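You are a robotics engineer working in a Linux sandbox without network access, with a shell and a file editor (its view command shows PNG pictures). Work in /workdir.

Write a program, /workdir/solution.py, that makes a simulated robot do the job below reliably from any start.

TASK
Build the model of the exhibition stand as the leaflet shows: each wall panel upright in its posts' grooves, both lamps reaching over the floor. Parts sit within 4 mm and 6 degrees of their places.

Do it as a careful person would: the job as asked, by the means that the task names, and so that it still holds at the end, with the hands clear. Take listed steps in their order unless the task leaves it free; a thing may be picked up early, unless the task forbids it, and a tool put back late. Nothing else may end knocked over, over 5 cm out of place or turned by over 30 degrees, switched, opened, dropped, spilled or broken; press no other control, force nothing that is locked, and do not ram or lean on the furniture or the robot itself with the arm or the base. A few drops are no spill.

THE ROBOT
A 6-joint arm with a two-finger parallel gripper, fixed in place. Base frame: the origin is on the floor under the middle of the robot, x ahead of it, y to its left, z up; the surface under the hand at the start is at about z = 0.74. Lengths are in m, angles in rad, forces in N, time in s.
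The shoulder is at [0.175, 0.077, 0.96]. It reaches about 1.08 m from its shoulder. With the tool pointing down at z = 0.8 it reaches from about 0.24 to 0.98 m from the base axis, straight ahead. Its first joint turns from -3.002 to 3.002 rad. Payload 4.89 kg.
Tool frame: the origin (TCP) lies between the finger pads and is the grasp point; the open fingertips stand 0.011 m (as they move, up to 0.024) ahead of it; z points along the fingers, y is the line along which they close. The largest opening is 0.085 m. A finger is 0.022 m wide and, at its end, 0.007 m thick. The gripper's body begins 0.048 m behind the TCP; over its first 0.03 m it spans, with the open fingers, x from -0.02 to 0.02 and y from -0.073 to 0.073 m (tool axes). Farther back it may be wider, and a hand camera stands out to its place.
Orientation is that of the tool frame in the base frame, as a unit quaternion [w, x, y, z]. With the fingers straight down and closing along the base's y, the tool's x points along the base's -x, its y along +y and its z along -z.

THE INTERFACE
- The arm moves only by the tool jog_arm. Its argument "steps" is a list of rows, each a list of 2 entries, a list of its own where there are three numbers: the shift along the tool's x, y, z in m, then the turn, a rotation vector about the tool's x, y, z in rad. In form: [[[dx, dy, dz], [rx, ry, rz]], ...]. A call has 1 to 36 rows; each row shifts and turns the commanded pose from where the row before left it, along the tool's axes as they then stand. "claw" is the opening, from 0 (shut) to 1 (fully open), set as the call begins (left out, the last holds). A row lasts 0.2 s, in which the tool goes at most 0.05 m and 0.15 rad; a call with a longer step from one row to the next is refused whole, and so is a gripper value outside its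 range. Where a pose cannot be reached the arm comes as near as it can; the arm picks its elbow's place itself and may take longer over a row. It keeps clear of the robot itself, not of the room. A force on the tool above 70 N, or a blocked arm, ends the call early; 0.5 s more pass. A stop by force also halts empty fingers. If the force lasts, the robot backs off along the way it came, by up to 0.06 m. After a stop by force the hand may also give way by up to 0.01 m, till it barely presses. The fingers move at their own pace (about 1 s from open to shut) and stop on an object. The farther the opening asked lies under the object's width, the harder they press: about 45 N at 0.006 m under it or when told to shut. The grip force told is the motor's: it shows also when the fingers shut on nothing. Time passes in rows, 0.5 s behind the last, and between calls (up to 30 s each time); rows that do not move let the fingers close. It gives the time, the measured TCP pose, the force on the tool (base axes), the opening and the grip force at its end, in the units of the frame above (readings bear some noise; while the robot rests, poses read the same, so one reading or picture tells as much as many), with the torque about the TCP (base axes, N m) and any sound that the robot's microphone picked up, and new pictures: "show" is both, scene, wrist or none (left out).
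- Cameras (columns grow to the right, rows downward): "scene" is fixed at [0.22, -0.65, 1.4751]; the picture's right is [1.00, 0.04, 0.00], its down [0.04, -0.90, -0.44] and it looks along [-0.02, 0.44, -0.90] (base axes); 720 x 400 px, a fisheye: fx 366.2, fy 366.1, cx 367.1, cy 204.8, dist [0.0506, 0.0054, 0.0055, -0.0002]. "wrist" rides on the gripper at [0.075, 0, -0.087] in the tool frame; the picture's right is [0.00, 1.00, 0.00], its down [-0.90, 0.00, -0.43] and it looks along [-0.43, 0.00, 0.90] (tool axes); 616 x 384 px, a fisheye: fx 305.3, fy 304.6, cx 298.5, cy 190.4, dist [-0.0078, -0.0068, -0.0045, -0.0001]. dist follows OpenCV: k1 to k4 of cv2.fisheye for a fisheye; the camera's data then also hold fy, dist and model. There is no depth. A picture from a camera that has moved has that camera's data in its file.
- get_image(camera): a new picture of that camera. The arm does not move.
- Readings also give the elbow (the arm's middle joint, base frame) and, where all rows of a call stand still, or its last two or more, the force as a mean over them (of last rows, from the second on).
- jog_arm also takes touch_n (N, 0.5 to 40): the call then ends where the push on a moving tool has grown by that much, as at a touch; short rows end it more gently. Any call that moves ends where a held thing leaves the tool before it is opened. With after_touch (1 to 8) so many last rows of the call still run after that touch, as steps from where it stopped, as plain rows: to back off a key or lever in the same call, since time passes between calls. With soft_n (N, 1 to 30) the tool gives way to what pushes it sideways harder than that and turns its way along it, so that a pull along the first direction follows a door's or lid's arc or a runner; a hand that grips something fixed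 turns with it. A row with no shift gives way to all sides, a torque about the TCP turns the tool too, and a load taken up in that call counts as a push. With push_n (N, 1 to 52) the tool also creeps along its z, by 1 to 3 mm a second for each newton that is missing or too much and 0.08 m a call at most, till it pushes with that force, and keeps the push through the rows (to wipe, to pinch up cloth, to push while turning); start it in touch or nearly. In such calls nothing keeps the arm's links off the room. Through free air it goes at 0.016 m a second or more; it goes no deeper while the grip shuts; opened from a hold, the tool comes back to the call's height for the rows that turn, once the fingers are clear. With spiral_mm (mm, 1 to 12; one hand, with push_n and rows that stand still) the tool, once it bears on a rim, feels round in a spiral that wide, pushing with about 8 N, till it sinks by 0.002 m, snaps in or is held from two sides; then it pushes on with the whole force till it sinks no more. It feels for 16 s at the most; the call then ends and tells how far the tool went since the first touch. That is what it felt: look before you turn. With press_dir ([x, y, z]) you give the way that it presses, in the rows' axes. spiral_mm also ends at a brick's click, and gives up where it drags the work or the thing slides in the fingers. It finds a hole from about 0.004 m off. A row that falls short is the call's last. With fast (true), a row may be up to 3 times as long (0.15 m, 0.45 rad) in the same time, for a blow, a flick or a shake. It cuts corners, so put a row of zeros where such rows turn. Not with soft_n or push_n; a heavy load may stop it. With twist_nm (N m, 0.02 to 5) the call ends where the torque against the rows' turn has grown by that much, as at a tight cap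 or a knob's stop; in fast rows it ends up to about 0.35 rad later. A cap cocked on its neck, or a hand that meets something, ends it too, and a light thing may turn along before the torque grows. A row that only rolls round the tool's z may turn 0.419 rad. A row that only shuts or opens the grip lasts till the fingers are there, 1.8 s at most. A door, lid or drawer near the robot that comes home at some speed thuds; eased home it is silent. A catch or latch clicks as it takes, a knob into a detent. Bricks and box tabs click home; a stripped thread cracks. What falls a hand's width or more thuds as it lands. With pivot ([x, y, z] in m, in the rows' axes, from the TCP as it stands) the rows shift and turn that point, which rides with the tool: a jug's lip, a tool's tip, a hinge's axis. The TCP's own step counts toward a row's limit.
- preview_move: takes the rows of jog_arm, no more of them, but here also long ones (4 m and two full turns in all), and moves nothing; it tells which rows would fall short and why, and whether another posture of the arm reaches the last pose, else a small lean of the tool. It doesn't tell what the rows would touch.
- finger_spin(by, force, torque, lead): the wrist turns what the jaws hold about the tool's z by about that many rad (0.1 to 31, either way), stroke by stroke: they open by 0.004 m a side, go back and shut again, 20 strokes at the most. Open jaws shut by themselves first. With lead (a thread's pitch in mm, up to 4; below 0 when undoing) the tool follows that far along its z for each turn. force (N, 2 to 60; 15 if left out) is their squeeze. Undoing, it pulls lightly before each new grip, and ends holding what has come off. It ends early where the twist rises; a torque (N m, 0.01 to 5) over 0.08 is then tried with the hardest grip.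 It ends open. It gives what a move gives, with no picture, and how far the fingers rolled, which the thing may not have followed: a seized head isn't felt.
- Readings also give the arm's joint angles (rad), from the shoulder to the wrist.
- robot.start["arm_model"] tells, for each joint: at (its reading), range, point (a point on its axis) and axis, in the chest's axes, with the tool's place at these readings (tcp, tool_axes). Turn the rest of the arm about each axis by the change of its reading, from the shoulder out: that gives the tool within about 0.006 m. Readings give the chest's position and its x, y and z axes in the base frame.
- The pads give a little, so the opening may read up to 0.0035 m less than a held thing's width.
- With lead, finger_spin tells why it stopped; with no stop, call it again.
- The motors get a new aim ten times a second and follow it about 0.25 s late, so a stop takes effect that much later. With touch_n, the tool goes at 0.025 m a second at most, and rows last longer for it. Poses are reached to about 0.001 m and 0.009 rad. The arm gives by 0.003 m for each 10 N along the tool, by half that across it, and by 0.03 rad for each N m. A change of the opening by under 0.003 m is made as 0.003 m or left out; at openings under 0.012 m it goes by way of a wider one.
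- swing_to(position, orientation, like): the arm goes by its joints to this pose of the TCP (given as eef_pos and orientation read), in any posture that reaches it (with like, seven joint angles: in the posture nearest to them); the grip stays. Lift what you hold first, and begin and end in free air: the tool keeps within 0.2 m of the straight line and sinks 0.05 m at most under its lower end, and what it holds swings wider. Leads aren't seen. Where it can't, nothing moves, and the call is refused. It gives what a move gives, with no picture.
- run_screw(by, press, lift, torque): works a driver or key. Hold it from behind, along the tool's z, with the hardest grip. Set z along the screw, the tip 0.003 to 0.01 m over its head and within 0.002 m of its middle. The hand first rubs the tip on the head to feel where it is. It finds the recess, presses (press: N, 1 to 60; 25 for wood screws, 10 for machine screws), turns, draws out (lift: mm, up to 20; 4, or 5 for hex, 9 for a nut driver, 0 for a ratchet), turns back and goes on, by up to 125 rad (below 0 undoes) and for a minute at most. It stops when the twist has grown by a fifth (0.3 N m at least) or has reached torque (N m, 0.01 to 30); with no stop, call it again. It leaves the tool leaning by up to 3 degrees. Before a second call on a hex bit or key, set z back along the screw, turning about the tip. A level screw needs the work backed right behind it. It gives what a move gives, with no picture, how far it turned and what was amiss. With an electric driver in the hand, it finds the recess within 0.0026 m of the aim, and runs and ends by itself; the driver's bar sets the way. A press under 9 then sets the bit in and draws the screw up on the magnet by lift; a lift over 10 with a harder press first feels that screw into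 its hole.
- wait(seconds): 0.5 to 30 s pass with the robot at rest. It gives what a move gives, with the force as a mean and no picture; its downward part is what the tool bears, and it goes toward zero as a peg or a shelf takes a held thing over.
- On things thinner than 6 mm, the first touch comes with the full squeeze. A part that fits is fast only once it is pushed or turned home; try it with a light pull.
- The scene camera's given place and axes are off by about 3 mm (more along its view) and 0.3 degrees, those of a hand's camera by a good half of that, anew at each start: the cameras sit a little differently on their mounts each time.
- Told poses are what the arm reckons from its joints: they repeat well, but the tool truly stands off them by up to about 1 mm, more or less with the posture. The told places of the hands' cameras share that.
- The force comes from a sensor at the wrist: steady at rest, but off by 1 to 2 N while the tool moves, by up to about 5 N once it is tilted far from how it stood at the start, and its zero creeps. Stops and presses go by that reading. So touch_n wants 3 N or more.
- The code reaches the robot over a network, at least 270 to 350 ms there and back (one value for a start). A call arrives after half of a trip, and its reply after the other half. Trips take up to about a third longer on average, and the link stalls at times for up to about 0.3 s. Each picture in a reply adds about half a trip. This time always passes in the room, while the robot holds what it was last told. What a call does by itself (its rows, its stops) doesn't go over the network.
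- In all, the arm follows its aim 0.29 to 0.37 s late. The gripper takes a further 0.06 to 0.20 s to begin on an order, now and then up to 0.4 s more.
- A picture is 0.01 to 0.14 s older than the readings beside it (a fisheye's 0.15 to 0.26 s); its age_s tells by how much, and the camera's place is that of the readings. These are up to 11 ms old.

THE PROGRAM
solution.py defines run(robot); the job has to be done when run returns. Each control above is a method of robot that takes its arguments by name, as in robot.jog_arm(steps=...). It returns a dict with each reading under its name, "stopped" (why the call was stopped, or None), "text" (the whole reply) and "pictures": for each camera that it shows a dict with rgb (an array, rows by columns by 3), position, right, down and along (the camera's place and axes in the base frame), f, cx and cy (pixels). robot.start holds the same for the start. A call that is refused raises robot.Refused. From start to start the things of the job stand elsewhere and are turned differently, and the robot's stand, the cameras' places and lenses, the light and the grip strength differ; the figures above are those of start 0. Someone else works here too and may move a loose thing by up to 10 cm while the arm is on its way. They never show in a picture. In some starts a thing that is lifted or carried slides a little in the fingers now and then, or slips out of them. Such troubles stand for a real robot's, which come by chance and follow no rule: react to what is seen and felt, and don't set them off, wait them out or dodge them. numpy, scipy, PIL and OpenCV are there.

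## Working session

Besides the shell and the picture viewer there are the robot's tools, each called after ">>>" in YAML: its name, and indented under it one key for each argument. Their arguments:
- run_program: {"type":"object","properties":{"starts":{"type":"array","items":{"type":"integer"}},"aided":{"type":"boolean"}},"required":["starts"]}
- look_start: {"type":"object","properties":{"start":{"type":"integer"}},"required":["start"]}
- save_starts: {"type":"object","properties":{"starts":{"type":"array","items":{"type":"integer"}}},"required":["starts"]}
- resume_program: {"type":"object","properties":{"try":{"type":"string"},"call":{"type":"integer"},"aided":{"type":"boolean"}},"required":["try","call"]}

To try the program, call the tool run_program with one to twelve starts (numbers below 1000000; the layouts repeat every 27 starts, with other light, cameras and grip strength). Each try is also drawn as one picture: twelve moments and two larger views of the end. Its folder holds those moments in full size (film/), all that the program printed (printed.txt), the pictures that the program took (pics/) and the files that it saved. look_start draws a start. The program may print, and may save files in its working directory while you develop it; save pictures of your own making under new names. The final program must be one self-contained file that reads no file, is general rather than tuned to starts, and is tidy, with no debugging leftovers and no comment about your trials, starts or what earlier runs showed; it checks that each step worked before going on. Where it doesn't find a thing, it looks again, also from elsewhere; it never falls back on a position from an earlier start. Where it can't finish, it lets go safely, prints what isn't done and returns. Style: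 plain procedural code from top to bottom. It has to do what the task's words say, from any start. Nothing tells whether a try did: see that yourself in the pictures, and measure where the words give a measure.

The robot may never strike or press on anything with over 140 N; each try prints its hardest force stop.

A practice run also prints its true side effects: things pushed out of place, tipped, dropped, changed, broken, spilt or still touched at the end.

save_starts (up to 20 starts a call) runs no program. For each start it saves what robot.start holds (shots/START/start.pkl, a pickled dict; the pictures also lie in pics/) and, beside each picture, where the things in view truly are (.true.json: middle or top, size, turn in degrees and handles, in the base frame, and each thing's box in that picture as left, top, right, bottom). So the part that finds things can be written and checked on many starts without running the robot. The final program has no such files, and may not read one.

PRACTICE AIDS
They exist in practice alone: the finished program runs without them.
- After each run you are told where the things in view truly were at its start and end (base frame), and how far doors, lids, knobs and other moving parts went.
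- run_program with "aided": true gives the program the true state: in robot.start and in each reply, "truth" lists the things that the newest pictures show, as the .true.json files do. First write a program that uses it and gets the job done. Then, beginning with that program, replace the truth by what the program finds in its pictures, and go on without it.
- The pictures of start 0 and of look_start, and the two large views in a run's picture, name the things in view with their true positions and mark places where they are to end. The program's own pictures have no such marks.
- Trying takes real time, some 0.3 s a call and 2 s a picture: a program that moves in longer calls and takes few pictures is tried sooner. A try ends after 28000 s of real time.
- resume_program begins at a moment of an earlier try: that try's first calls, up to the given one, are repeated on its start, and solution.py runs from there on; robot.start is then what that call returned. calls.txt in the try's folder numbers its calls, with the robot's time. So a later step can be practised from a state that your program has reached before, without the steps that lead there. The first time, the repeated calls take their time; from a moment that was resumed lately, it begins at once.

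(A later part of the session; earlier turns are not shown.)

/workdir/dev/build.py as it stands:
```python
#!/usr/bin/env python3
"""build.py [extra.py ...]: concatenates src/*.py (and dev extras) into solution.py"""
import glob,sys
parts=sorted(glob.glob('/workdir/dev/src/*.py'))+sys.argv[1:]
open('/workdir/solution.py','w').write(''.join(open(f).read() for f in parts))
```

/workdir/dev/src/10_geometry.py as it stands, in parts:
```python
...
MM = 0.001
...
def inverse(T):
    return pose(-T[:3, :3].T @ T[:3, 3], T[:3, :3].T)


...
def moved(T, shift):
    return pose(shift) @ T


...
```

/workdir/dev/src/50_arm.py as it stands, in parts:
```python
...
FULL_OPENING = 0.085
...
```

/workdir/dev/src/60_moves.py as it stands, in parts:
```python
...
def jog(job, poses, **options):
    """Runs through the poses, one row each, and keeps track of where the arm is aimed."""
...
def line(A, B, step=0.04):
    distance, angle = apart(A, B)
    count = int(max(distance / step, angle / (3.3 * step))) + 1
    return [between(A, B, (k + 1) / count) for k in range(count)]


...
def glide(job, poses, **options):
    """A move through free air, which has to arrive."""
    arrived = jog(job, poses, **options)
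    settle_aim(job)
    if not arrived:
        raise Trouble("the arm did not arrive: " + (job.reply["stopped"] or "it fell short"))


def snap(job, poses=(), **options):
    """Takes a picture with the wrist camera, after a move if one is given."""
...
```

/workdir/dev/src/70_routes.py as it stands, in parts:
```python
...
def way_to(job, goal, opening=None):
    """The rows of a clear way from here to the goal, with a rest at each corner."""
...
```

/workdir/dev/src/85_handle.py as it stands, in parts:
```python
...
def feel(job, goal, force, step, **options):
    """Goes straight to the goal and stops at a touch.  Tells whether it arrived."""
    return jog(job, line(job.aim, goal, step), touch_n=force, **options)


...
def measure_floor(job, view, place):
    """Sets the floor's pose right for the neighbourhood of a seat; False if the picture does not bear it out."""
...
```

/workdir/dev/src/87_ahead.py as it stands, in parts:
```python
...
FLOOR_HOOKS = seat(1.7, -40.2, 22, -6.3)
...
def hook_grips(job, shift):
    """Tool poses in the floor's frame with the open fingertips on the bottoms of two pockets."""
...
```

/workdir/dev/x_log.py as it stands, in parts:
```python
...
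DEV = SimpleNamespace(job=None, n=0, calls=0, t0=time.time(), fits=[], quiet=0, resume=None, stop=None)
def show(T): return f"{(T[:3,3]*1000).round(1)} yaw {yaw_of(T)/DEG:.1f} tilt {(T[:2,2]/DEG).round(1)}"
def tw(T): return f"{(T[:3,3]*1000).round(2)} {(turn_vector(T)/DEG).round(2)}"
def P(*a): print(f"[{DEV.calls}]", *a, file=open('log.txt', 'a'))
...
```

```bash
cd /workdir/dev; cat src/87_ahead.py src/90_run.py; cat x_log.py
```

```text
# ---------------------------------------------------------------- thinking ahead

HARD = 5
FLOOR_HOOKS = seat(1.7, -40.2, 22, -6.3)


def easiest(job, parts, goal, depth):
    return next(ranked_plans(job, parts, goal, depth), SimpleNamespace(part=parts[0], cost=np.inf))


def imagined(job, shift):
    """A copy of what is known, with the floor shifted."""
    later = copy.copy(job)
    later.things = [copy.copy(thing) for thing in job.things]
    later.floor = later.things[job.things.index(job.floor)]
    set_floor(later, moved(job.floor.pose, shift))
    return later


def rehearse(later, tasks):
    """Builds on in an imagined world.  Gives each goal with its easiest plan, before the part is put there."""
    for kind, place in tasks:
        if spare(later, kind):
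            goal = later.floor.pose @ place
            plan = easiest(later, spare(later, kind), goal, PARTS[kind].depth)
            yield goal, plan
            plan.part.seat, plan.part.pose = place, goal


def gaps_round(kind, poses, obstacles):
    """For each pose, the room between such a thing and the obstacles."""
    return np.min([gaps(np.array(poses) @ T, np.tile(half, (len(poses), 1)), obstacles)
                   for T, half in outline_boxes(kind, np.eye(4))], axis=0)


def in_floors_way(job, shift):
    """The things that the floor would come too near to, if it were shifted."""
    things = []
    for thing in job.things:
        before, after = gaps_round("floor", [job.floor.pose, moved(job.floor.pose, shift)],
                                   outline_boxes(thing.kind, thing.pose))
        if thing is not job.floor and after < min(before - MM, (12 if thing.kind in LOOSE else 4) * MM):
            things.append(thing)
    return things


def floor_shift(job, tasks):
    """A short shift of the bare floor towards the robot, if its far seats are hard to reach; else zero."""
    def costs(shift):
        later = imagined(job, shift)
        later.things = [thing for thing in later.things if thing.kind not in LOOSE]
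        return np.minimum([plan.cost for _, plan in rehearse(later, tasks)] + [0], 4 * HARD)

    def effort(shift):
        things = in_floors_way(job, shift)
        if any(thing.kind not in LOOSE for thing in things) or not on_bench(job, "floor", [moved(job.floor.pose, shift)]):
            return np.inf
        return costs(shift).sum() + len(things)

    none = np.zeros(3)
    if job.floor_drawn or any(thing.seat is not None for thing in job.things) or costs(none).max() < HARD:
        return none
    bearing = bearing_of(job, job.floor.pose[:3, 3])[1]
    shifts = [-length * turn(Z * (bearing + side))[:3, 0] for length in (0.03, 0.044) for side in (0, -0.35, 0.35)]
    return min([none] + shifts, key=effort)


def free_spots(job, later, part, twin):
    """Poses on the bench that are free for a part both now and later, the roomiest first."""
    places = job.chance.permutation([spot for spot in job.bench.spots if bearing_of(job, spot)[0] < 0.85])
    poses = np.array([flat_pose(*place[:2], job.level, job.chance.uniform(-np.pi, np.pi))
                      for place in places for _ in range(12 if part.kind == "beam" else 1)])
    poses = poses[on_bench(job, part.kind, poses)]
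    free = gaps_round(part.kind, poses, obstacles_but(job, part)[1:] + obstacles_but(later, twin)[1:])
    merit = free - 0.1 * np.maximum([bearing_of(job, T[:3, 3])[0] - 0.72 for T in poses], 0)
    return [poses[k] for k in np.argsort(-merit, kind="stable") if free[k] > 10 * MM]


def plan_aside(job, part, later, twin, goal, bound):
    """A plan and a spot to set a part down on, from where it will cost less than the bound to bring to its goal."""
    obstacles, shift = obstacles_but(job, part), way_out(job, part)
    if all(hand_strain(job, grasp, part.pose @ grasp.taking, shift, obstacles) == np.inf
           for grasp in grasps_of(part.kind)):
        return None
    rated = []
    for twin.pose in free_spots(job, later, part, twin)[:40]:
        cost = easiest(later, [twin], goal, PARTS[part.kind].depth).cost
        if cost < bound:
            rated.append((cost + easiest(job, [part], twin.pose, 0).cost, twin.pose))
    twin.pose = part.pose
    for cost, spot in sorted(rated, key=lambda pair: pair[0])[:5]:
        plan = choose_plan(job, [part], spot, 0) if cost < np.inf else None
        if plan:
            return plan, spot @ plan.spin
    return None


def make_room(job, tasks, shift, in_the_way):
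    """Sets aside the first part that is in the way, or that would be hard to get at when its turn comes.
    Tells whether there was one."""
    later = imagined(job, shift)
    for goal, plan in rehearse(later, tasks):
        part = job.things[later.things.index(plan.part)]
        if part in in_the_way or (part.kind in LOOSE and plan.cost > HARD):
            found = plan_aside(job, part, later, plan.part, goal, np.inf if part in in_the_way else plan.cost - 2)
            if found:
                take(job, found[0])
                set_down(job, found[1])
                job.bad_grasps.pop()
                return True
    return False


def hook_grips(job, shift):
    """Tool poses in the floor's frame with the open fingertips on the bottoms of two pockets."""
    for tilt, heading in itertools.product(np.radians((0, 20, 30)), (np.pi / 2, -np.pi / 2)):
        corner = turn(Z * heading)[:3, 0] * (14 * np.sin(tilt) - 11) * MM
        grip = FLOOR_HOOKS @ upright_tool(corner, heading, tilt) @ pose((-0.011, 0, -fingertip_ahead(FULL_OPENING)))
        poses = [moved(job.floor.pose @ grip, shift * share + Z * height) for share in (0, 1) for height in (0, 0.04)]
        yield strain(job, poses, hand_boxes(FULL_OPENING), obstacles_but(job, job.floor)) + 4 * tilt, grip


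def draw_floor(job, shift):
    """Sets the open fingers into the pockets of the table and the counter, and draws the floor by them."""
    grip = min(hook_grips(job, shift), key=lambda pair: pair[0])[1]
    for attempt in range(8):
        view = snap(job, way_to(job, moved(job.floor.pose @ grip, Z * 0.035), FULL_OPENING), claw=1)
        if not measure_floor(job, view, FLOOR_HOOKS):
            job.floor.doubtful = True
            return
        target = moved(job.floor.pose @ grip, np.r_[job.chance.normal(0, min(0.4 * attempt, 1.2) * MM, 2), 0])
        glide(job, line(job.aim, moved(target, Z * 0.012), 0.008))
        feel(job, moved(target, -Z * 3 * MM), 5, MM)
        if job.tool[2, 3] < target[2, 3] + 3 * MM:
            start = job.tool[:3, 3]
            glide(job, [moved(job.aim, Z * (job.tool[2, 3] + MM - job.aim[2, 3]))])
            job.floor_drawn = job.floor.doubtful = True
            feel(job, moved(job.aim, shift + unit(shift) * 3 * MM), 35, 4 * MM)
            jog(job, [moved(job.aim, (job.tool - job.aim)[:3, 3] * (1, 1, 0) - unit(shift) * MM)])
            set_floor(job, moved(job.floor.pose, job.tool[:3, 3] - start))
        glide(job, line(job.aim, moved(job.aim, Z * 0.035), 0.008))
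        if job.floor_drawn:
            return
    job.floor_drawn = True
    raise Trouble("the fingers do not get into the floor's pockets")


# ---------------------------------------------------------------- the job

def neighbours(job, part):
    """The posts and loose parts that stand close to a part, the nearest first."""
    near = [(gaps_round(part.kind, [part.pose], outline_boxes(thing.kind, thing.pose))[0], thing)
            for thing in job.things if thing is not part and thing.seat is None and thing.kind in LOOSE + ["post"]]
    return [thing for gap, thing in sorted(near, key=lambda pair: pair[0]) if gap < 0.05]


def do_next(job):
    """Does the one thing that is due: clears up after a failed step, makes room, or builds in the next part."""
    tasks, doubtful = open_tasks(job), [thing for thing in job.things if thing.doubtful]
    if job.held:
        return free_hand(job)
    if doubtful:
        return find_again(job, doubtful[0])
    kind, place = tasks[0]
    if not spare(job, kind):
        note_missing(job, look_over_bench(job, job.chance.uniform(-0.6, 0.6)))
    if not spare(job, kind):
        raise Trouble(f"the {kind} is not to be seen")
    shift = floor_shift(job, tasks)
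    if make_room(job, tasks, shift, in_floors_way(job, shift)):
        return None
    if np.any(shift):
        return draw_floor(job, shift)
    plan = choose_plan(job, spare(job, kind), job.floor.pose @ place, PARTS[kind].depth)
    if plan:
        return build_in(job, plan, place)
    if not any(make_room(job, tasks, shift, [thing]) for thing in neighbours(job, spare(job, kind)[0])):
        raise Trouble(f"there is no way to bring the {kind} to its place")
    return None


def build(job):
    """Goes on till all is built and checked, or till several tries in a row have led no further."""
    tries, fewest = 0, np.inf
    while open_tasks(job) or any(thing.doubtful for thing in job.things):
        tries, fewest = (0, len(open_tasks(job))) if len(open_tasks(job)) < fewest else (tries + 1, fewest)
        if tries > 16:
            return
        try:
            do_next(job)
        except (Trouble, job.robot.Refused) as trouble:
            print(f"Trouble: {trouble}.")


def withdraw(job):
    """Puts down what is still held and takes the hand up, clear of everything."""
    if job.held:
        try:
            free_hand(job)
        except Trouble:
            if job.held:
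                feel(job, moved(job.aim, Z * (job.level - job.aim[2, 3])), 4, 4 * MM)
                let_go(job)
    radius, bearing = bearing_of(job, (job.floor.pose if job.floor else job.aim)[:3, 3])
    glide(job, way_to(job, upright_tool(polar(job, max(radius - 0.17, 0.4), bearing, 1.15), bearing)))


def run(robot):
    job = begin(robot)
    for stage in (survey, build, withdraw):
        try:
            if stage is not build or job.bench:
                stage(job)
        except (Trouble, robot.Refused) as trouble:
            print(f"Trouble: {trouble}.")
    undone = [kind for kind, _ in open_tasks(job)] + [t.kind for t in job.things if t.doubtful and t.seat is not None]
    print("Not done: " + ", ".join(undone) + "." if undone else "The stand is built.")


# ======== dev logging
import pickle, time, os
np.set_printoptions(suppress=True, linewidth=220, precision=2)
DEV = SimpleNamespace(job=None, n=0, calls=0, t0=time.time(), fits=[], quiet=0, resume=None, stop=None)
def show(T): return f"{(T[:3,3]*1000).round(1)} yaw {yaw_of(T)/DEG:.1f} tilt {(T[:2,2]/DEG).round(1)}"
def tw(T): return f"{(T[:3,3]*1000).round(2)} {(turn_vector(T)/DEG).round(2)}"
def P(*a): print(f"[{DEV.calls}]", *a, file=open('log.txt', 'a'))
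class Counting:
    def __init__(s, r): s._r = r
    def __getattr__(s, k):
        v = getattr(s._r, k)
        if k in ('jog_arm', 'preview_move', 'wait', 'get_image'):
            def f(**kw):
                DEV.calls += 1
                r = v(**kw)
                if k == 'jog_arm':
                    print(DEV.calls, len(kw['steps']), {a: b for a, b in kw.items() if a != 'steps'}, r['eef_pos'], r['contact_force'], r['ft_torque'], r['grip_width'], (r['stopped'] or '')[:60], file=open('jogs.txt', 'a'))
                if k == 'jog_arm' and r['stopped'] and 'as much as was asked' not in r['stopped']: P('   STOPPED', r['stopped'], r['contact_force'], r['grip_width'])
                if k == 'jog_arm':
                    for l in r['text'].split('\n'):
                        if 'sound' in l or 'heard' in l or 'thud' in l: P('   SOUND', l)
                return r
            return f
        return v
def wrap(name, after=None, before=None):
    f = globals()[name]
    def g(*a, **k):
        b = before(*a, **k) if before else None
        try: r = f(*a, **k)
        except Trouble as e:
            if name in ('do_next', 'survey', 'way_to', 'withdraw'): P('  TROUBLE in', name, e)
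            raise
        if after: after(r, b, *a, **k)
        return r
    globals()[name] = g
def dump_view(v, job):
    d = {k: x for k, x in v.items() if k not in ('slopes', 'tones', 'rgb', 'truth')}
    d['png'] = cv2.imencode('.png', v['rgb'])[1]
    d['things'] = [(t.kind, t.pose.copy(), t is job.held) for t in job.things]; d['hold'] = getattr(job, 'hold', None); d['calls'] = DEV.calls
    d['truth'] = job.reply.get('truth'); d['reply'] = {k: x for k, x in job.reply.items() if k not in ('pictures', 'truth')}; d['cam'] = camera_pose(job.reply['pictures']['wrist'])
    os.makedirs('v', exist_ok=True); pickle.dump(d, open(f'v/{DEV.calls:04d}.pkl', 'wb'))
wrap('snap', lambda r, b, job, *a, **k: dump_view(r, job))
wrap('best_in', lambda r, b, job, views, kind, *a, **k: P('  best', kind, round(r[0], 2), show(r[1]) if r[1] is not None else ''))
wrap('calibrate', lambda r, b, *a: P('  calibrate', len(a[0]), show(r[0]), tw(r[1])))
def checkpoint(job):
    if job.held: return
    d = {k: v for k, v in vars(job).items() if k not in ('robot', 'reply', 'grasp')}
    d['things'] = [(t.kind, t.pose, t.seat, t.doubtful) for t in job.things]; d['floor'] = job.things.index(job.floor)
    os.makedirs('c', exist_ok=True); pickle.dump(d, open(f'c/{DEV.calls:04d}.pkl', 'wb'))
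def restore(robot, f):
    d = pickle.load(open(f, 'rb')); job = SimpleNamespace(**d); job.robot = robot
    job.things = [Thing(*t) for t in d['things']]; job.floor = job.things[d['floor']]; job.reply = robot.start
    DEV.calls = int(f[-8:-4]); return job
def _next(job):
    checkpoint(job); P('=====', [k for k, _ in open_tasks(job)][:1], 'held', job.held and job.held.kind, 'doubt', [t.kind for t in job.things if t.doubtful], round(time.time() - DEV.t0), 's')
    if DEV.stop and DEV.stop(job): raise SystemExit
wrap('do_next', None, _next)
wrap('take', lambda r, b, job, plan: P('  took', round(job.width * 1e3, 1), tw(job.grasp.tool @ job.hold)), lambda job, r: P('  plan', r.part.kind, round(float(r.cost), 1), tw(r.grasp.tool), round(r.grasp.opening, 3)))
wrap('way_to'); wrap('survey'); wrap('withdraw')
wrap('set_down', None, lambda job, goal: P('  SET_DOWN', job.held.kind, show(goal)))
wrap('draw_floor', lambda r, b, job, shift: P('  drawn', tw(job.floor.pose @ inverse(b)), show(job.floor.pose)), lambda job, shift: (P('  DRAW', shift * 1e3, show(job.floor.pose)), job.floor.pose)[1])
wrap('confirm', lambda r, b, job, thing, views, *a: P('  confirm', thing.kind, len(views), round(r[0], 2), tw(inverse(thing.pose) @ r[1])))
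wrap('measure_hold', lambda r, b, job, view: P('  hold', np.round(r, 2), tw(job.hold @ inverse(b))), lambda job, view: job.hold)
wrap('measure_floor', lambda r, b, job, view, place: P('  floor', r, round(DEV.agree, 2), tw(inverse(b) @ job.floor.pose @ place)), lambda job, view, place: job.floor.pose @ place)
wrap('measure_seat', lambda r, b, job, view, kind, place: place[2, 3] > 0.027 and P('  seat', tw(inverse(job.floor.pose @ place) @ r)))
wrap('steer', lambda r, b, job, wanted: P('  steer', DEV.calls - b, tw(inverse(wanted) @ job.tool @ job.hold)), lambda *a: DEV.calls)
wrap('poke', lambda r, b, job, goal, depth: P('  POKE', job.held.kind, r, tw(inverse(goal) @ job.tool @ job.hold), job.reply['contact_force']))
def _fit(r, b, *a, **k): DEV.agree = r[1]
wrap('fit', _fit)
_run = run
def run(robot):
    robot = Counting(robot)
    if DEV.resume:
        job = restore(robot, DEV.resume); globals()['begin'] = lambda r: job; globals()['survey'] = lambda j: None
    try: _run(robot)
    except SystemExit: pass
    P('END', round(time.time() - DEV.t0))
```

```bash
cd /workdir/dev; cat src/20_parts.py; grep -n "DRAW\|drawn" /workdir/runs/02*/log.txt | cut -c1-200; cd /workdir/runs/023_start260; grep -n -B3 -A3 "touch_n': 35" jogs.txt | cut -c1-160
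```

```text
# ---------------------------------------------------------------- the kit
# Shapes are in mm, with the origin in the middle of the underside.

POST_HOLES = [(-138, 92), (-46, 92), (46, 92), (138, 92), (-138, -92), (138, -92)]
POST_RACK_HOLES = [(x, y) for y in (-50, 0, 50) for x in (-25, 25)]
PANEL_RACK_SLOTS = [-90, -30, 30, 90]
FLOOR_TOP = 28


def floor_solids():
    skin = (FLOOR_TOP - 0.04, FLOOR_TOP)
    mark = (FLOOR_TOP, FLOOR_TOP + 0.04)
    pockets = [block(22.6, 22.6, mark, "board", (-90, 35)), block(28.6, 28.6, mark, "board", (85, 35)),
               disc(28.4, mark, "board", (-45, -35)), block(60.6, 25.6, mark, "board", (70, -45))]
    holes = [block(16, 16, mark, "hole", at) for at in POST_HOLES]
    return [block(320, 230, (0, skin[0])), block(320, 230, skin, "slate")] + pockets + holes


def post_solids():
    levels = ((0, 7.4, 2.5), (4, 7.7, 2.2), (150, 7.7, 2.2), (154, 7.4, 2.5))
    bars = [solid([(sx * x, sy * y, z) for z, outer, inner in levels
                   for x in (inner, outer) for y in (inner, outer)], "metal")
            for sx in (-1, 1) for sy in (-1, 1)]
    return bars + [block(7.2, 7.2, (0, 154), "metal")]


def post_rack_solids(filled):
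    posts = [block(15.4, 15.4, (30, 158), "metal", at) for at in POST_RACK_HOLES if filled]
    return [block(90, 140, (0, 30), "board")] + posts


def panel_shape(width, colour):
    return shape([block(width, 3, (0, 120), colour)], least=6)


def panel_rack_solids():
    slots = [block(84, 4, (22, 22.04), None, (0, y)) for y in PANEL_RACK_SLOTS]
    return [block(200, 220, (0, 22), "board")] + slots


def racked_panel_hints():
    return [([block(83, 9, (22, 100), colour, (0, y)) for y in PANEL_RACK_SLOTS], False)
            for colour in ("jade", "orange", "purple")]


def table_solids():
    return [disc(28.2, (0, 7.3), "white"), disc(7.7, (7.3, 50), "white"), disc(34, (50, 58), "cork")]


def lamp_solids():
    return [block(22.3, 22.3, (0, 22), "black"),
            box((-1.5, 1.5), (-32, -11.15), (18.5, 21), "metal"),
            solid(ring(11.8, 8.5, (0, -35), 12) + ring(6.8, 20.5, (0, -35), 12), "black")]


def beam_solids():
    caps = [block(22.3, 22.3, (0, 22), "teal", (x, 0)) for x in (-138, 138)]
    return caps + [block(253.7, 9.8, (0, 22), "teal")]


def leaflet_solids():
    return [solid([(x, y + back, z) for x in (-210.5, 210.5) for y, z in ((0, 4), (150, 265)) for back in (0, 1)],
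                  "paper")]


SHAPES = {
    "floor": shape(floor_solids(), 4 * MM),
    "leaflet": shape(leaflet_solids(), 6 * MM),
    "post rack": shape(post_rack_solids(False), 4 * MM),
    "filled post rack": shape(post_rack_solids(True), 4 * MM),
    "panel rack": shape(panel_rack_solids(), 4 * MM, hints=racked_panel_hints()),
    "table": shape(table_solids(), hints=[(table_solids()[:1], True)]),
    "tower": shape([block(27.6, 27.6, (0, 70.5), "yellow"), block(27.6, 27.6, (70.5, 76), "black")]),
    "plinth": shape([block(21.7, 21.7, (0, 48), "white"), disc(20, (48, 51), "black")]),
    "counter": shape([block(59.6, 24.4, (0, 50), "green"), block(64.4, 28.2, (50, 53), "white")]),
    "post": shape(post_solids()),
    "teal panel": panel_shape(83, "jade"),
    "white panel": panel_shape(83, "white"),
    "orange panel": panel_shape(83, "orange"),
    "purple panel": panel_shape(175, "purple"),
    "lamp": shape(lamp_solids(), 1.5 * MM),
    "beam": shape(beam_solids()),
}


def handling(widths, grips, depth, turns, end=0):
    return SimpleNamespace(widths=widths, grips=grips, depth=depth * MM, turns=turns, end=end * MM)


# A part's widths across its y and its x, where the jaws can take it so; its grips, each as the x and z
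# of the point to hold and how far the fingertips pass it; how deep it goes in; in how many turns it fits;
# and for a long part, how far along its x the camera has to stand to see its end.
PANEL_GRIPS = [(0, 104, 22), (0, 86, 22), (-15, 90, 22), (15, 90, 22)]
PARTS = {
    "table": handling((34, 34), [(0, 54, 18), (0, 54, 9)], 6, 12),
    "tower": handling((27.6, 27.6), [(0, 64, 20), (0, 68, 8), (0, 55, 5)], 6, 4),
    "plinth": handling((21.7, 21.7), [(0, 38, 18), (0, 42, 8), (0, 33, 2)], 6, 4),
    "counter": handling((28.2, 64.4), [(0, 51, 16), (0, 51, 9), (0, 47, 4)], 6, 2),
    "post": handling((15.4, 15.4), [(0, 142, 21), (0, 130, 21), (0, 116, 21), (0, 103, 14), (0, 90, 9), (0, 90, 0)], 22, 4),
    "teal panel": handling((3, None), PANEL_GRIPS, 132, 2, 50),
    "white panel": handling((3, None), PANEL_GRIPS, 132, 2, 50),
    "orange panel": handling((3, None), PANEL_GRIPS, 132, 2, 50),
    "purple panel": handling((3, None), [(x, z, 22) for z in (104, 88) for x in (-35, 35, 0, -62, 62)], 132, 2, 96),
    "lamp": handling((22.3, 22.3), [(0, 14, 9), (0, 17, 7), (0, 11, 2), (-12.5, 12, 4), (12.5, 12, 4)], 11, 1),
    "beam": handling((9.8, None), [(x, z, 9) for z in (13, 17) for x in (-60, 60, 0)], 11, 2, 127),
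}


def rests_of(kind):
    """The ways in which a part can rest on a level: upright, or on one of its sides."""
    corners, rests = SHAPES[kind]["corners"], [np.eye(4)]
    planes = ConvexHull(corners).equations
    middle = np.r_[0, 0, corners[:, 2].max() / 2]
    for way in (Y, X, -X)[:{1: 3, 2: 2}.get(PARTS[kind].turns, 1)]:
        down = planes[np.argmin(planes[:, :3] @ way / (planes @ np.r_[middle, 1])), :3]
        T = turn(unit(np.cross(Z, down)) * np.arccos(-down[2])) @ pose(-middle)
        rests.append(moved(T, -Z * carry(T, corners)[:, 2].min()))
    return rests


def seat(x, y, z, yaw=0):
    return flat_pose(x * MM, y * MM, z * MM, yaw * DEG)


# The leaflet's steps, with the parts' seats in the floor's frame.
STEPS = [
    [("table", seat(-45, -35, 22)), ("tower", seat(85, 35, 22)),
     ("plinth", seat(-90, 35, 22)), ("counter", seat(70, -45, 22))],
    [("post", seat(x, y, 6)) for x, y in POST_HOLES],
    [("teal panel", seat(-92, 92, 28)), ("white panel", seat(0, 92, 28)), ("orange panel", seat(92, 92, 28))],
    [("purple panel", seat(-138, 0, 28, 90))],
    [("lamp", seat(-46, 92, 149)), ("lamp", seat(46, 92, 149))],
    [("beam", seat(0, -92, 149))],
]
/workdir/runs/023_start245/log.txt:43:[46]   DRAW [-26.59 -35.06  -0.  ] [545.6 640.2 738.5] yaw -51.7 tilt [0. 0.]
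/workdir/runs/023_start245/log.txt:45:[53]   drawn [-27.18 -37.26   0.  ] [0. 0. 0.] [518.3 603.  738.5] yaw -51.7 tilt [0. 0.]
/workdir/runs/023_start260/log.txt:43:[49]   DRAW [-22.28 -37.94  -0.  ] [470.1 698.3 739.9] yaw -38.8 tilt [0. 0.]
/workdir/runs/023_start260/log.txt:45:[56]   drawn [-23.45 -38.24   0.  ] [ 0.    0.   -0.08] [447.6 659.4 739.9] yaw -38.9 tilt [0. 0.]
49-51 3 {} [0.4466, 0.6659, 0.7855] [0.3, 0.2, -0.8] [-0.04, 0.08, 0.01] 0.0848 
50-52 16 {'touch_n': 5} [0.4455, 0.6662, 0.773] [-0.3, -0.7, 4.1] [-0.08, 0.02, -0.03] 0.0851 
51-53 1 {} [0.4455, 0.6661, 0.7748] [0.3, -0.2, -0.5] [0.03, 0.08, -0.01] 0.0848 
52:54 12 {'touch_n': 35} [0.4231, 0.6269, 0.7788] [3.4, 3.8, 6.6] [-0.1, 0.17, -0.04] 0.0856 
53-55 1 {} [0.423, 0.627, 0.7787] [-0.1, -0.3, 7.7] [-0.17, 0.16, -0.02] 0.0856 
54-56 5 {} [0.4233, 0.6277, 0.8102] [0.6, 0.0, -0.6] [0.0, 0.1, -0.01] 0.0848 
55-57 14 {'show': 'wrist', 'claw': 1} [0.3913, 0.5809, 0.9839] [0.7, 0.1, -0.6] [-0.01, 0.13, -0.02] 0.0848 
```

```bash
cd /workdir/dev; cat dbg.py; cat src/80_grasps.py; sed -n 1,144p src/50_arm.py | grep -n -A14 "def hand_boxes\|def fingertip_ahead"
```

```text
import numpy as np, cv2, pickle, glob, sys
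np.set_printoptions(suppress=True,linewidth=180,precision=4)
for f in sorted(glob.glob('/workdir/dev/src/*.py')): exec(compile(open(f).read(),f,'exec'))
def save(im,f='/workdir/dev/m.png'): cv2.imwrite(f,np.ascontiguousarray(im[:,:,::-1]))
def tile(ims,n):
    h=max(i.shape[0] for i in ims);w=max(i.shape[1] for i in ims)
    ims=[np.pad(i,((0,h-i.shape[0]),(0,w-i.shape[1]),(0,0))) for i in ims]
    while len(ims)%n: ims.append(np.zeros_like(ims[0]))
    return np.vstack([np.hstack(ims[i:i+n]) for i in range(0,len(ims),n)])
def surveys():
    for f in sorted(glob.glob('/workdir/runs/01[12]_*/survey.pkl')):
        V,th,arm,m=pickle.load(open(f,'rb'))
        yield int(f.split('start')[1].split('/')[0]),V,{k:list(v.values()) for k,v in th.items()},arm,m
def TP(t): return flat_pose(t['centre'][0],t['centre'][1],t['foot_top_z'][0],t['yaw']*DEG)
def ortho(v,F,z,w=1.3,h=0.9,res=0.002,img=None):
    xs=np.arange(-w/2,w/2,res); ys=np.arange(h/2,-h/2,-res)
    P=np.stack([*np.meshgrid(xs,ys),np.zeros((len(ys),len(xs)))],-1); P=carry(F,P); P[...,2]=z
    return sample(v['rgb'] if img is None else img,project(v,P))
def over(v,items,size=440,zoom=None,at=None,others=(),gam=0.7):
    """items: list of (shape,T); crop round the first"""
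    ps=[project(v,carry(T,visible_edges(v,f,T,others)[:,0])) for f,T in items]
    p=ps[0]
    if len(p)==0 and at is None: return np.zeros((size,size,3),np.uint8)
    if at is not None: mid=project(v,carry(items[0][1],np.array(at)*MM)); z=zoom
    else: mid=(p.min(0)+p.max(0))/2; z=zoom or size/((p.max(0)-p.min(0)).max()+12)
    M=np.array([[z,0,size/2-z*mid[0]],[0,z,size/2-z*mid[1]]])
    im=cv2.warpAffine(v['rgb'],M,(size,size),flags=cv2.INTER_CUBIC)
    im=(255*(im/255)**gam).astype(np.uint8)
    for k,p in enumerate(ps):
        for q in p@M[:,:2].T+M[:,2]: cv2.circle(im,(int(round(q[0])),int(round(q[1]))),1 if z>2.5 else 0,[(255,0,0),(0,255,0),(0,0,255)][k%3],-1)
    return im
def oldview(f,opening=0.085):
    r=pickle.load(open(f'/workdir/runs/{f}.pkl','rb')); c=r['pictures']['wrist']
    st=pickle.load(open('/workdir/shots/0/start.pkl','rb')); T0=pose(st['eef_pos'],Rotation.from_matrix(np.transpose(st['arm_model']['tool_axes'])).as_matrix())
    told=inverse(T0)@camera_pose(st['pictures']['wrist']); x=np.load('/workdir/dev/cal0.npy')
    C=camera_pose(c)
    return dict(rgb=c['rgb'],tool=C@inverse(told),eye=C@pose(x[4:7])@turn(x[7:10]),opening=opening,focal=np.array([c['f'],c['fy']]),centre=np.array([c['cx'],c['cy']]),lens=np.r_[c['dist'][::-1],1.0])
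def show(T): return f"{(T[:3,3]*1000).round(2)} yaw {yaw_of(T)/DEG:.2f} tilt {(T[:2,2]/DEG).round(2)}"
KIND={'model floor':'floor','grooved post':'post','white wall panel':'white panel','orange wall panel':'orange panel','teal wall panel':'teal panel','purple wall panel':'purple panel','model counter':'counter','model plinth':'plinth','model tower':'tower','model table':'table','fascia beam':'beam','model lamp':'lamp'}
def truths(th):
    out=[]
    for k,ts in th.items():
        for t in ts:
            T=TP(t)
            if k=='model lamp': T=T@pose((0,.0148,0))
            if 'panel' in k: T=T@pose((0,0,.06))@turn(X*0.035*0)@pose((0,0,-.06))
            out.append((KIND[k],T))
    return out
def rv(run,n):
    f=glob.glob(f'/workdir/runs/{run}*/v/{n:04d}.pkl')[0]; v=pickle.load(open(f,'rb')); v['rgb']=cv2.imdecode(v['png'],1); return v
def items(v,held_first=True):
    it=[(k,v['tool']@v['hold']) for k,T,h in v['things'] if h]+[(k,T) for k,T,h in v['things'] if not h]
    return it
def overall(v,z=2,it=None,crop=None,gam=0.8,step=1):
    it=items(v) if it is None else it
    im=cv2.resize(v['rgb'],None,fx=z,fy=z,interpolation=cv2.INTER_CUBIC); im=(255*(im/255)**gam).astype(np.uint8)
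    for i,(k,T) in enumerate(it):
        e=visible_edges(v,SHAPES[k],T,[(SHAPES[a]['solids'],U) for a,U in it if U is not T])
        for q in ((project(v,carry(T,e[::step,0]))+0.5)*z-0.5): cv2.circle(im,(int(round(q[0])),int(round(q[1]))),1 if z>2 else 0,(255,0,0) if i==0 else (0,0,255),-1)
    if crop: im=im[crop[1]*z:crop[3]*z,crop[0]*z:crop[2]*z]
    return im
def tw(T): return f"{(T[:3,3]*1000).round(2)} {(turn_vector(T)/DEG).round(2)}"
def scat(x,y,size=260,lim=None,grid=1.0):
    x,y=np.asarray(x),np.asarray(y); lim=lim or max(np.abs(x).max(),np.abs(y).max(),0.5)*1.05
    im=np.full((size,size,3),255,np.uint8); f=lambda a,b:(int((a/lim+1)*size/2),int((1-b/lim)*size/2))
    for g in np.arange(-int(lim/grid),int(lim/grid)+1)*grid:
        c=(120,120,120) if abs(g)<1e-9 else (220,220,220); cv2.line(im,f(g,-lim),f(g,lim),c); cv2.line(im,f(-lim,g),f(lim,g),c)
    for i,(a,b) in enumerate(zip(x,y)): cv2.circle(im,f(a,b),2,(int(255*i/len(x)),0,255-int(255*i/len(x))),-1)
    cv2.rectangle(im,(0,0),(size-1,size-1),(0,0,0)); return im
def closeups(pat):
    for f in sorted(glob.glob(f'/workdir/runs/{pat}/v/*.pkl')):
        v=pickle.load(open(f,'rb'))
        if any(h for k,T,h in v['things']) or v['opening']>0.083: continue
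        best=None
        for k,T,h in v['things']:
            if k in PARTS:
                p=carry(inverse(T),carry(v['tool'],Z*0.06)); F=SHAPES[k]
                d=np.linalg.norm(p-np.clip(p,F['low'],F['high']))
                if best is None or d<best[0]: best=(d,k,T)
        if best and best[0]<0.012:
            v['rgb']=cv2.imdecode(v['png'],1); v['name']=f.split('/')[-3]+':'+f[-8:-4]
            yield v,best[1],best[2],[(SHAPES[k]['solids'],T) for k,T,h in v['things'] if T is not best[2]]
def face_tones(v,form,T,others):
    faces,colours=form['faces'][:1500],form['colours'][:1500]
    points,normals=carry(T,faces[:,0]),faces[:,1]@T[:3,:3].T
    kinds=np.char.add(colours.astype(str),np.where(normals[:,2]>0.4,' top',' side'))
    sight,pixels=points-v['eye'][:3,3],project(v,points)
    shown=in_picture(v,pixels)&((unit(sight)*normals).sum(1)<-0.25)
    shown&=first_hits(v,unit(sight),[(form['solids'],T),*others])>np.linalg.norm(sight,axis=1)
    t=tones(sample(v['rgb'],pixels)*v['gain'])
    return {k:(int((shown&(kinds==k)).sum()),np.median(t[shown&(kinds==k)],0)-tones(np.multiply(PALETTE[k.split()[0]],1 if k.endswith('top') else SHADE))) for k in sorted(set(kinds[shown]))}
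def load_job(run,n=None):
    f=sorted(glob.glob(f'/workdir/runs/{run}*/c/*.pkl'))[0] if n is None else glob.glob(f'/workdir/runs/{run}*/c/{n:04d}.pkl')[0]
    d=pickle.load(open(f,'rb')); job=SimpleNamespace(**d); job.things=[Thing(*t) for t in d['things']]; job.floor=job.things[d['floor']]; return job
def survey_job(run):
    """the job as after the calibration, with the bench views"""
    import os
    cache=f'/workdir/dev/cache/{run}.pkl'
    if not os.path.exists(cache):
        fs=sorted(glob.glob(f'/workdir/runs/{run}*/v/*.pkl')); V=[]
        cs=sorted(glob.glob(f'/workdir/runs/{run}*/c/*.pkl'))
        for f in fs:
            v=pickle.load(open(f,'rb'))
            if not v['things']: continue
            if len(v['things'])>1: things=v['things']; break
            V.append(v)
        for v in V: v['rgb']=cv2.imdecode(v['png'],1)
        floor,_=calibrate(V,V[-1]['things'][0][1])
        if cs: job=load_job(run); things=[(t.kind,t.pose) for t in job.things]; arm=job.arm
        else: things=[t[:2] for t in things]; arm=load_job('022_start218').arm
        for v in V: v.pop('slopes',0); v.pop('rgb')
        os.makedirs('/workdir/dev/cache',exist_ok=True); pickle.dump((V[:8],floor,things,arm),open(cache,'wb'))
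    V,floor,things,arm=pickle.load(open(cache,'rb'))
    for v in V: v['rgb']=cv2.imdecode(v['png'],1)
    job=SimpleNamespace(arm=arm,level=floor[2,3],held=None,floor=Thing('floor',floor),true=[Thing(*t) for t in things],chance=np.random.default_rng(0))
    job.things=[job.floor]; set_floor(job,floor); job.gain=np.median([bench_gain(v['rgb']) for v in V],axis=0)
    for v in V: v['gain']=job.gain
    return job,V
RUNS=[r.split('/')[-1] for r in sorted(glob.glob('/workdir/runs/019_*')+glob.glob('/workdir/runs/020_*')+glob.glob('/workdir/runs/022_*'))]


# ---------------------------------------------------------------- choosing a grasp

BACK_OFF = 0.05
HOVER = 0.009
CAMERA_PLACE = (0.075, 0, -0.087)
TILTS = (0, 5, 10, 15, 20, 25, 30, 37, 45, 52, 60, -5, -10, -15, -22, -30, -45)


@functools.lru_cache(maxsize=None)
def grasps_of(kind):
    """Ways to hold a part, as tool poses in the part's frame, the handiest first.
    Jaws that come askew turn a small part square as they shut."""
    how, found = PARTS[kind], []
    headings = max(how.turns, 4)
    for k, tilt, (rank, (x, z, bite)) in itertools.product(range(headings), TILTS, enumerate(how.grips)):
        if how.widths[k % 2] is None or (k % 2 and x):
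            continue
        width = how.widths[k % 2] * MM
        tool = upright_tool((x * MM, 0, z * MM), 2 * np.pi * k / headings, tilt * DEG)
        tool = tool @ pose(Z * (bite * MM - fingertip_ahead(width)))
        frames, halves = map(np.array, zip(*(hand_boxes if kind == "lamp" else body_boxes)(width + 8 * MM)))
        if gaps(tool @ frames, halves, outline_boxes(kind, np.eye(4))).min() < (1.5 if kind == "lamp" else 4) * MM:
            continue
        aside, _, ahead = carry(inverse(tool), -Z * 0.02) - CAMERA_PLACE
        blind = (abs(carry(tool, CAMERA_PLACE)[0]) < how.end) + 2 * (aside > 0.15 * ahead)
        penalty = (tilt / 25 if tilt >= 0 else 0.5 - tilt / 15) + 0.25 * rank + 2.5 * blind
        penalty += (width > 0.06) + 3 * (bite < 6)
        found += [SimpleNamespace(tool=tool, taking=turn(Z * skew * DEG) @ tool, width=width, penalty=penalty + extra,
                                  opening=min(width * (1 + abs(skew) / 80) + 2 * gap * MM, FULL_OPENING))
                  for gap, skew, extra in ((9, 0, 0), (4, 0, 0.8), (4, 20, 4), (4, -20, 4))
                  if skew == 0 or (kind in ("tower", "plinth", "lamp") and bite > 6)]
    return sorted(found, key=lambda grasp: grasp.penalty)


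def strain(job, poses, boxes, obstacles):
    """Nothing where the poses leave room and reach to spare, and infinite where they leave none."""
    joints, reach = joints_for(job.arm, poses)
    gap = clearance(job.arm, joints, boxes, obstacles).min() if reach.min() > 0 else -1
    if gap < 1.5 * MM or np.ptp(joints[:, 5]) > 1:
        return np.inf
    return 3 * max(1 - gap / (7 * MM), 0) + 2 * max(1 - reach.min() / 0.04, 0)


def backed_off(tool, distance=BACK_OFF):
    return tool @ pose(-Z * distance)


def depth_in_rack(job, T):
    """How deep a part with this pose stands in a rack."""
    for rack in job.things:
        form = SHAPES[rack.kind]
        if rack.kind.endswith("rack") and inside(form["solids"], (inverse(rack.pose) @ T)[None, :3, 3]):
            return job.level + form["high"][2] - T[2, 3]
    return 0


def way_out(job, part):
    """The shift that takes a part out of its seat or rack, or off the bench."""
    depth = depth_in_rack(job, part.pose) if part.seat is None else PARTS[part.kind].depth
    return part.pose[:3, 2] * (depth + 0.01) if part.pose[2, 2] > 0.98 else Z * 0.02


def hand_strain(job, grasp, tool, shift, obstacles):
    """The strain of coming to this tool pose with the hand open, and of leaving by the shift with it shut."""
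    coming = [backed_off(tool, d) for d in np.linspace(0, BACK_OFF, 4)]
    leaving = [moved(tool, shift * share) for share in np.linspace(0, 1, 4)]
    first = strain(job, leaving, hand_boxes(grasp.width), obstacles)
    return first if first == np.inf else max(first, strain(job, coming, hand_boxes(grasp.opening), obstacles))


def ranked_plans(job, parts, goal, depth):
    """Plans to bring one of the parts to the goal, which lies so deep, from the easiest on."""
    kind, waiting = parts[0].kind, []
    count = PARTS[kind].turns
    spins = [turn(Z * 2 * np.pi * k / count) for k in range(count)]
    around = {part: (obstacles_but(job, part), way_out(job, part)) for part in parts}
    at_goal, strains = obstacles_but(job, *parts), {}
    for grasp in grasps_of(kind):
        while waiting and waiting[0].cost <= grasp.penalty + 0.3:
            yield waiting.pop(0)
        for part, (obstacles, shift) in around.items():
            taking = hand_strain(job, grasp, part.pose @ grasp.taking, shift, obstacles)
            taking += 2 * sum(np.less(apart(part.pose @ grasp.taking, T), (0.04, 0.3)).all() for T in job.bad_grasps)
            for spin in spins if taking < np.inf else []:
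                tool = goal @ spin @ grasp.tool
                key = (tool.round(5) + 0.0).tobytes(), grasp.opening
                if key not in strains:
                    strains[key] = hand_strain(job, grasp, tool, Z * (depth + HOVER), at_goal)
                rolls = joints_for(job.arm, [part.pose @ grasp.taking, tool])[0][:, 5]
                cost = grasp.penalty + taking + strains[key] + 0.1 * np.abs(rolls).sum()
                if cost < np.inf:
                    waiting.append(SimpleNamespace(part=part, grasp=grasp, spin=spin, cost=cost))
        waiting.sort(key=lambda plan: plan.cost)
    yield from waiting


def choose_plan(job, parts, goal, depth):
    """The easiest plan for which there is a clear way, or None."""
    for plan in itertools.islice(ranked_plans(job, parts, goal, depth), 25):
        part, grasp = plan.part, plan.grasp
        take = part.pose @ grasp.taking
        over = moved(goal @ plan.spin @ grasp.tool, Z * (depth + HOVER))
        boxes = laden_boxes(grasp.width, part.kind, inverse(grasp.tool))
        if (route(job, job.aim, backed_off(take), hand_boxes(grasp.opening), obstacles_but(job))
                and route(job, moved(take, way_out(job, part)), over, boxes, obstacles_but(job, part))
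                and robot_allows(job, arc(job.arm, job.aim, backed_off(take), 0.15) + [take])):
            return plan
    return None
71:def fingertip_ahead(opening):
72-    """The fingers swing forward as they shut."""
73-    link = 0.05715
74-    return 0.011 + 0.93 * (np.sqrt(link ** 2 - (opening / 2 - 0.0049) ** 2) - 0.043)
75-
76-
77-def finger_limits(opening):
78-    """Boxes round the pads, the fingers and their links, in the tool frame."""
79-    half, tip = opening / 2, fingertip_ahead(opening)
80-    limits = []
81-    for side in (-1, 1):
82-        for x, inner, outer, back, front in ((0.011, 0, 0.008, 0.040, 0), (0.0115, 0.002, 0.016, 0.050, 0.013),
83-                                             (0.0195, 0.003, 0.034, 0.075, 0.036)):
84-            ys = sorted((side * (half + inner), side * (half + outer)))
85-            limits.append(((-x, ys[0], tip - back), (x, ys[1], tip - front)))
--
104:def hand_boxes(opening):
105-    return body_boxes(opening) + [bounds(low, high) for low, high in finger_limits(opening)]
106-
107-
108-LINK_BOXES = [(0, bounds((-0.055, 0.075, -0.06), (0.055, 0.20, 0.485))),
109-              (1, bounds((-0.045, -0.04, -0.06), (0.045, 0.055, 0.392))),
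110-              (2, bounds((-0.04, -0.06, -0.04), (0.04, 0.175, 0.04))),
111-              (2, bounds((-0.06, 0.094, -0.04), (0.14, 0.174, 0.04)))]
112-
113-
114-def gaps(frames, halves, obstacles):
115-    """For each of many boxes, a lower bound of its distance from the obstacles, up to 0.05 m."""
116-    nearest = np.full(len(frames), 0.05)
117-    others = np.array([T for T, _ in obstacles])
118-    other_halves = np.array([half for _, half in obstacles])
```

```bash
cd /workdir/dev; cat > x_pull.py <<'EOF'

DEV.resume='/workdir/runs/023_start245/c/0046.pkl'
def draw_floor(job, shift):
    grip = min(hook_grips(job, shift), key=lambda pair: pair[0])[1]
    P('grip', tw(grip))
    view = snap(job, way_to(job, moved(job.floor.pose @ grip, Z * 0.035), FULL_OPENING), claw=1)
    measure_floor(job, view, FLOOR_HOOKS)
    start = job.floor.pose
    target = job.floor.pose @ grip
    glide(job, line(job.aim, moved(target, Z * 0.012), 0.008))
    feel(job, moved(target, -Z * 3 * MM), 5, MM)
    P('in', tw(inverse(target) @ job.tool), tw(inverse(target) @ job.aim))
    jog(job, [moved(job.aim, Z * (job.tool[2, 3] + 0.5 * MM - job.aim[2, 3]))])
    jog(job, [job.aim], claw=0.8)
    for k in range(6):
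        feel(job, moved(job.aim, shift / 6), 35, 4 * MM)
        P('drag', tw(inverse(target) @ job.tool), tw(inverse(target) @ job.aim), job.reply['contact_force'], job.reply['ft_torque'], job.width)
    jog(job, [job.aim], claw=1)
    view = snap(job, line(job.aim, moved(job.aim, Z * 0.035), 0.008))
    P([t for t in job.reply['truth'] if 'floor' in str(t)], show(start))
    raise SystemExit
EOF
python3 build.py x_log.py x_pull.py; ls /workdir/runs/023_start245/c | head -8 | tr '\n' ' '
```

```text
0018.pkl 0033.pkl 0046.pkl 0053.pkl 0056.pkl 0072.pkl 0081.pkl 0084.pkl 
```

>>> resume_program:
  try: "023_start245"
  call: 46
  aided: true

```text
start 245: the program ran to its end; ended at 261 s after 13 calls; force stops 0; side effects: none; picture: runs/024_start245/film.png
truly, at the start (base frame, m): model floor middle [0.546, 0.641, 0.754], turned -52.0 degrees; grooved post middle [0.704, 0.449, 0.821], turned -45.0 degrees; grooved post middle [0.739, 0.414, 0.821], turned -45.0 degrees; grooved post middle [0.739, 0.484, 0.821], turned -45.0 degrees; grooved post middle [0.774, 0.449, 0.821], turned -45.0 degrees; grooved post middle [0.774, 0.52, 0.821], turned -45.0 degrees; grooved post middle [0.81, 0.484, 0.821], turned -45.0 degrees; white wall panel middle [0.242, 0.765, 0.804], turned -45.0 degrees; orange wall panel middle [0.284, 0.807, 0.804], turned -45.0 degrees; teal wall panel middle [0.327, 0.85, 0.804], turned -45.0 degrees; purple wall panel middle [0.366, 0.89, 0.804], turned -45.0 degrees; model counter middle [0.689, 0.341, 0.766], turned -120.0 degrees; model plinth middle [0.567, 0.304, 0.765], turned -37.0 degrees; model tower middle [0.36, 0.525, 0.778], turned -59.0 degrees; model table middle [0.555, 0.361, 0.769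], turned 147.0 degrees; fascia beam middle [0.431, 0.524, 0.751], turned -45.0 degrees
truly, at the end (base frame, m): model floor middle [0.52, 0.608, 0.754], turned -52.0 degrees; grooved post middle [0.704, 0.449, 0.821], turned -45.0 degrees; grooved post middle [0.739, 0.414, 0.821], turned -45.0 degrees; grooved post middle [0.739, 0.484, 0.821], turned -45.0 degrees; grooved post middle [0.774, 0.449, 0.821], turned -45.0 degrees; grooved post middle [0.774, 0.52, 0.821], turned -45.0 degrees; grooved post middle [0.81, 0.484, 0.821], turned -45.0 degrees; white wall panel middle [0.242, 0.765, 0.804], turned -45.0 degrees; orange wall panel middle [0.284, 0.807, 0.804], turned -45.0 degrees; teal wall panel middle [0.327, 0.85, 0.804], turned -45.0 degrees; purple wall panel middle [0.366, 0.89, 0.804], turned -45.0 degrees; model counter middle [0.689, 0.341, 0.766], turned -120.0 degrees; model plinth middle [0.567, 0.304, 0.765], turned -37.0 degrees; model tower middle [0.36, 0.525, 0.778], turned -59.0 degrees; model table middle [0.555, 0.361, 0.769], turned 147.0 degrees; fascia beam middle [0.854, 0.179, 0.751], turned -173.0 degrees
```

```bash
cd /workdir/runs/024_start245; cut -c1-250 log.txt; cut -c1-160 jogs.txt
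```

```text
[46] ===== ['plinth'] held None doubt [] 141 s
[46] grip [  1.7  -40.2   33.04] [-120.09  134.08    0.  ]
[47]   floor True 0.98 [-0.57  0.12  0.05] [-0.01  0.03  0.07]
[49] in [ 0.92 -0.4   0.32] [ 0.    0.1  -0.01] [-0. -0.  3.] [ 0. -0.  0.]
[52] drag [ 5.48 -2.02 -3.18] [ 0.1  -0.23 -0.12] [ 6.86 -2.6  -0.18] [ 0. -0.  0.] [6.7, 6.2, 1.1] [-0.35, -0.19, 0.16] 0.0767
[53] drag [12.38 -4.19 -3.28] [ 0.1  -0.23 -0.12] [13.71 -5.2  -0.18] [ 0. -0.  0.] [6.2, 6.8, 0.8] [0.01, -0.03, 0.17] 0.0767
[54] drag [19.29 -6.94 -3.28] [-0.05 -0.15 -0.12] [20.57 -7.81 -0.18] [ 0. -0.  0.] [4.8, 8.2, 0.9] [-0.02, -0.13, 0.19] 0.0767
[55] drag [25.82 -9.46 -3.38] [-0.05 -0.15 -0.12] [ 27.42 -10.41  -0.18] [ 0. -0.  0.] [5.3, 6.8, 2.0] [0.07, 0.18, -0.04] 0.0767
[56] drag [ 32.48 -12.37  -3.18] [-0.01 -0.26 -0.12] [ 34.28 -13.01  -0.18] [ 0. -0.  0.] [4.8, 7.6, 0.2] [-0.2, -0.14, 0.22] 0.0767
[57] drag [ 38.91 -14.72  -3.18] [-0.05 -0.15 -0.01] [ 41.14 -15.61  -0.18] [ 0. -0.  0.] [4.7, 8.1, 0.9] [-0.18, -0.08, 0.11] 0.0767
[59] [{'name': 'model floor', 'centre': [0.52, 0.608, 0.754], 'size': [0.32, 0.23, 0.028], 'yaw': -52.0, 'tilt': 0, 'foot_top_z': [0.74, 0.768]}] [545.3 640.8 738.6] yaw -51.7 tilt [ 0. -0.]
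[59] END 211
47 34 {'show': 'wrist', 'claw': 1} [0.5144, 0.6133, 0.8079] [0.4, -0.1, 0.8] [0.03, 0.04, 0.01] 0.0848 
48 3 {} [0.5141, 0.6133, 0.7844] [0.8, 0.4, 0.9] [-0.04, 0.11, 0.02] 0.0848 
49 16 {'touch_n': 5} [0.5143, 0.6137, 0.7713] [0.1, 0.3, 3.0] [-0.05, 0.03, 0.0] 0.0853 
50 1 {} [0.5143, 0.6138, 0.7734] [0.2, 0.5, 0.3] [-0.07, 0.03, 0.0] 0.0848 
51 1 {'claw': 0.8} [0.5152, 0.6131, 0.7749] [2.0, -1.3, 3.1] [-0.27, -0.12, 0.03] 0.0767 
52 2 {'touch_n': 35} [0.5113, 0.6099, 0.7748] [6.7, 6.2, 1.1] [-0.35, -0.19, 0.16] 0.0767 
53 2 {'touch_n': 35} [0.5066, 0.6044, 0.7749] [6.2, 6.8, 0.8] [0.01, -0.03, 0.17] 0.0767 
54 2 {'touch_n': 35} [0.5022, 0.5984, 0.7749] [4.8, 8.2, 0.9] [-0.02, -0.13, 0.19] 0.0767 
55 2 {'touch_n': 35} [0.498, 0.5928, 0.775] [5.3, 6.8, 2.0] [0.07, 0.18, -0.04] 0.0767 
56 2 {'touch_n': 35} [0.4939, 0.5868, 0.7748] [4.8, 7.6, 0.2] [-0.2, -0.14, 0.22] 0.0767 
57 2 {'touch_n': 35} [0.4897, 0.5814, 0.7748] [4.7, 8.1, 0.9] [-0.18, -0.08, 0.11] 0.0767 
58 1 {'claw': 1} [0.4896, 0.5812, 0.7748] [0.4, 0.8, -0.2] [-0.11, 0.05, 0.0] 0.0853 
59 9 {'show': 'wrist'} [0.4876, 0.5786, 0.8086] [0.5, 0.2, 0.0] [-0.02, 0.07, -0.01] 0.0853 
```

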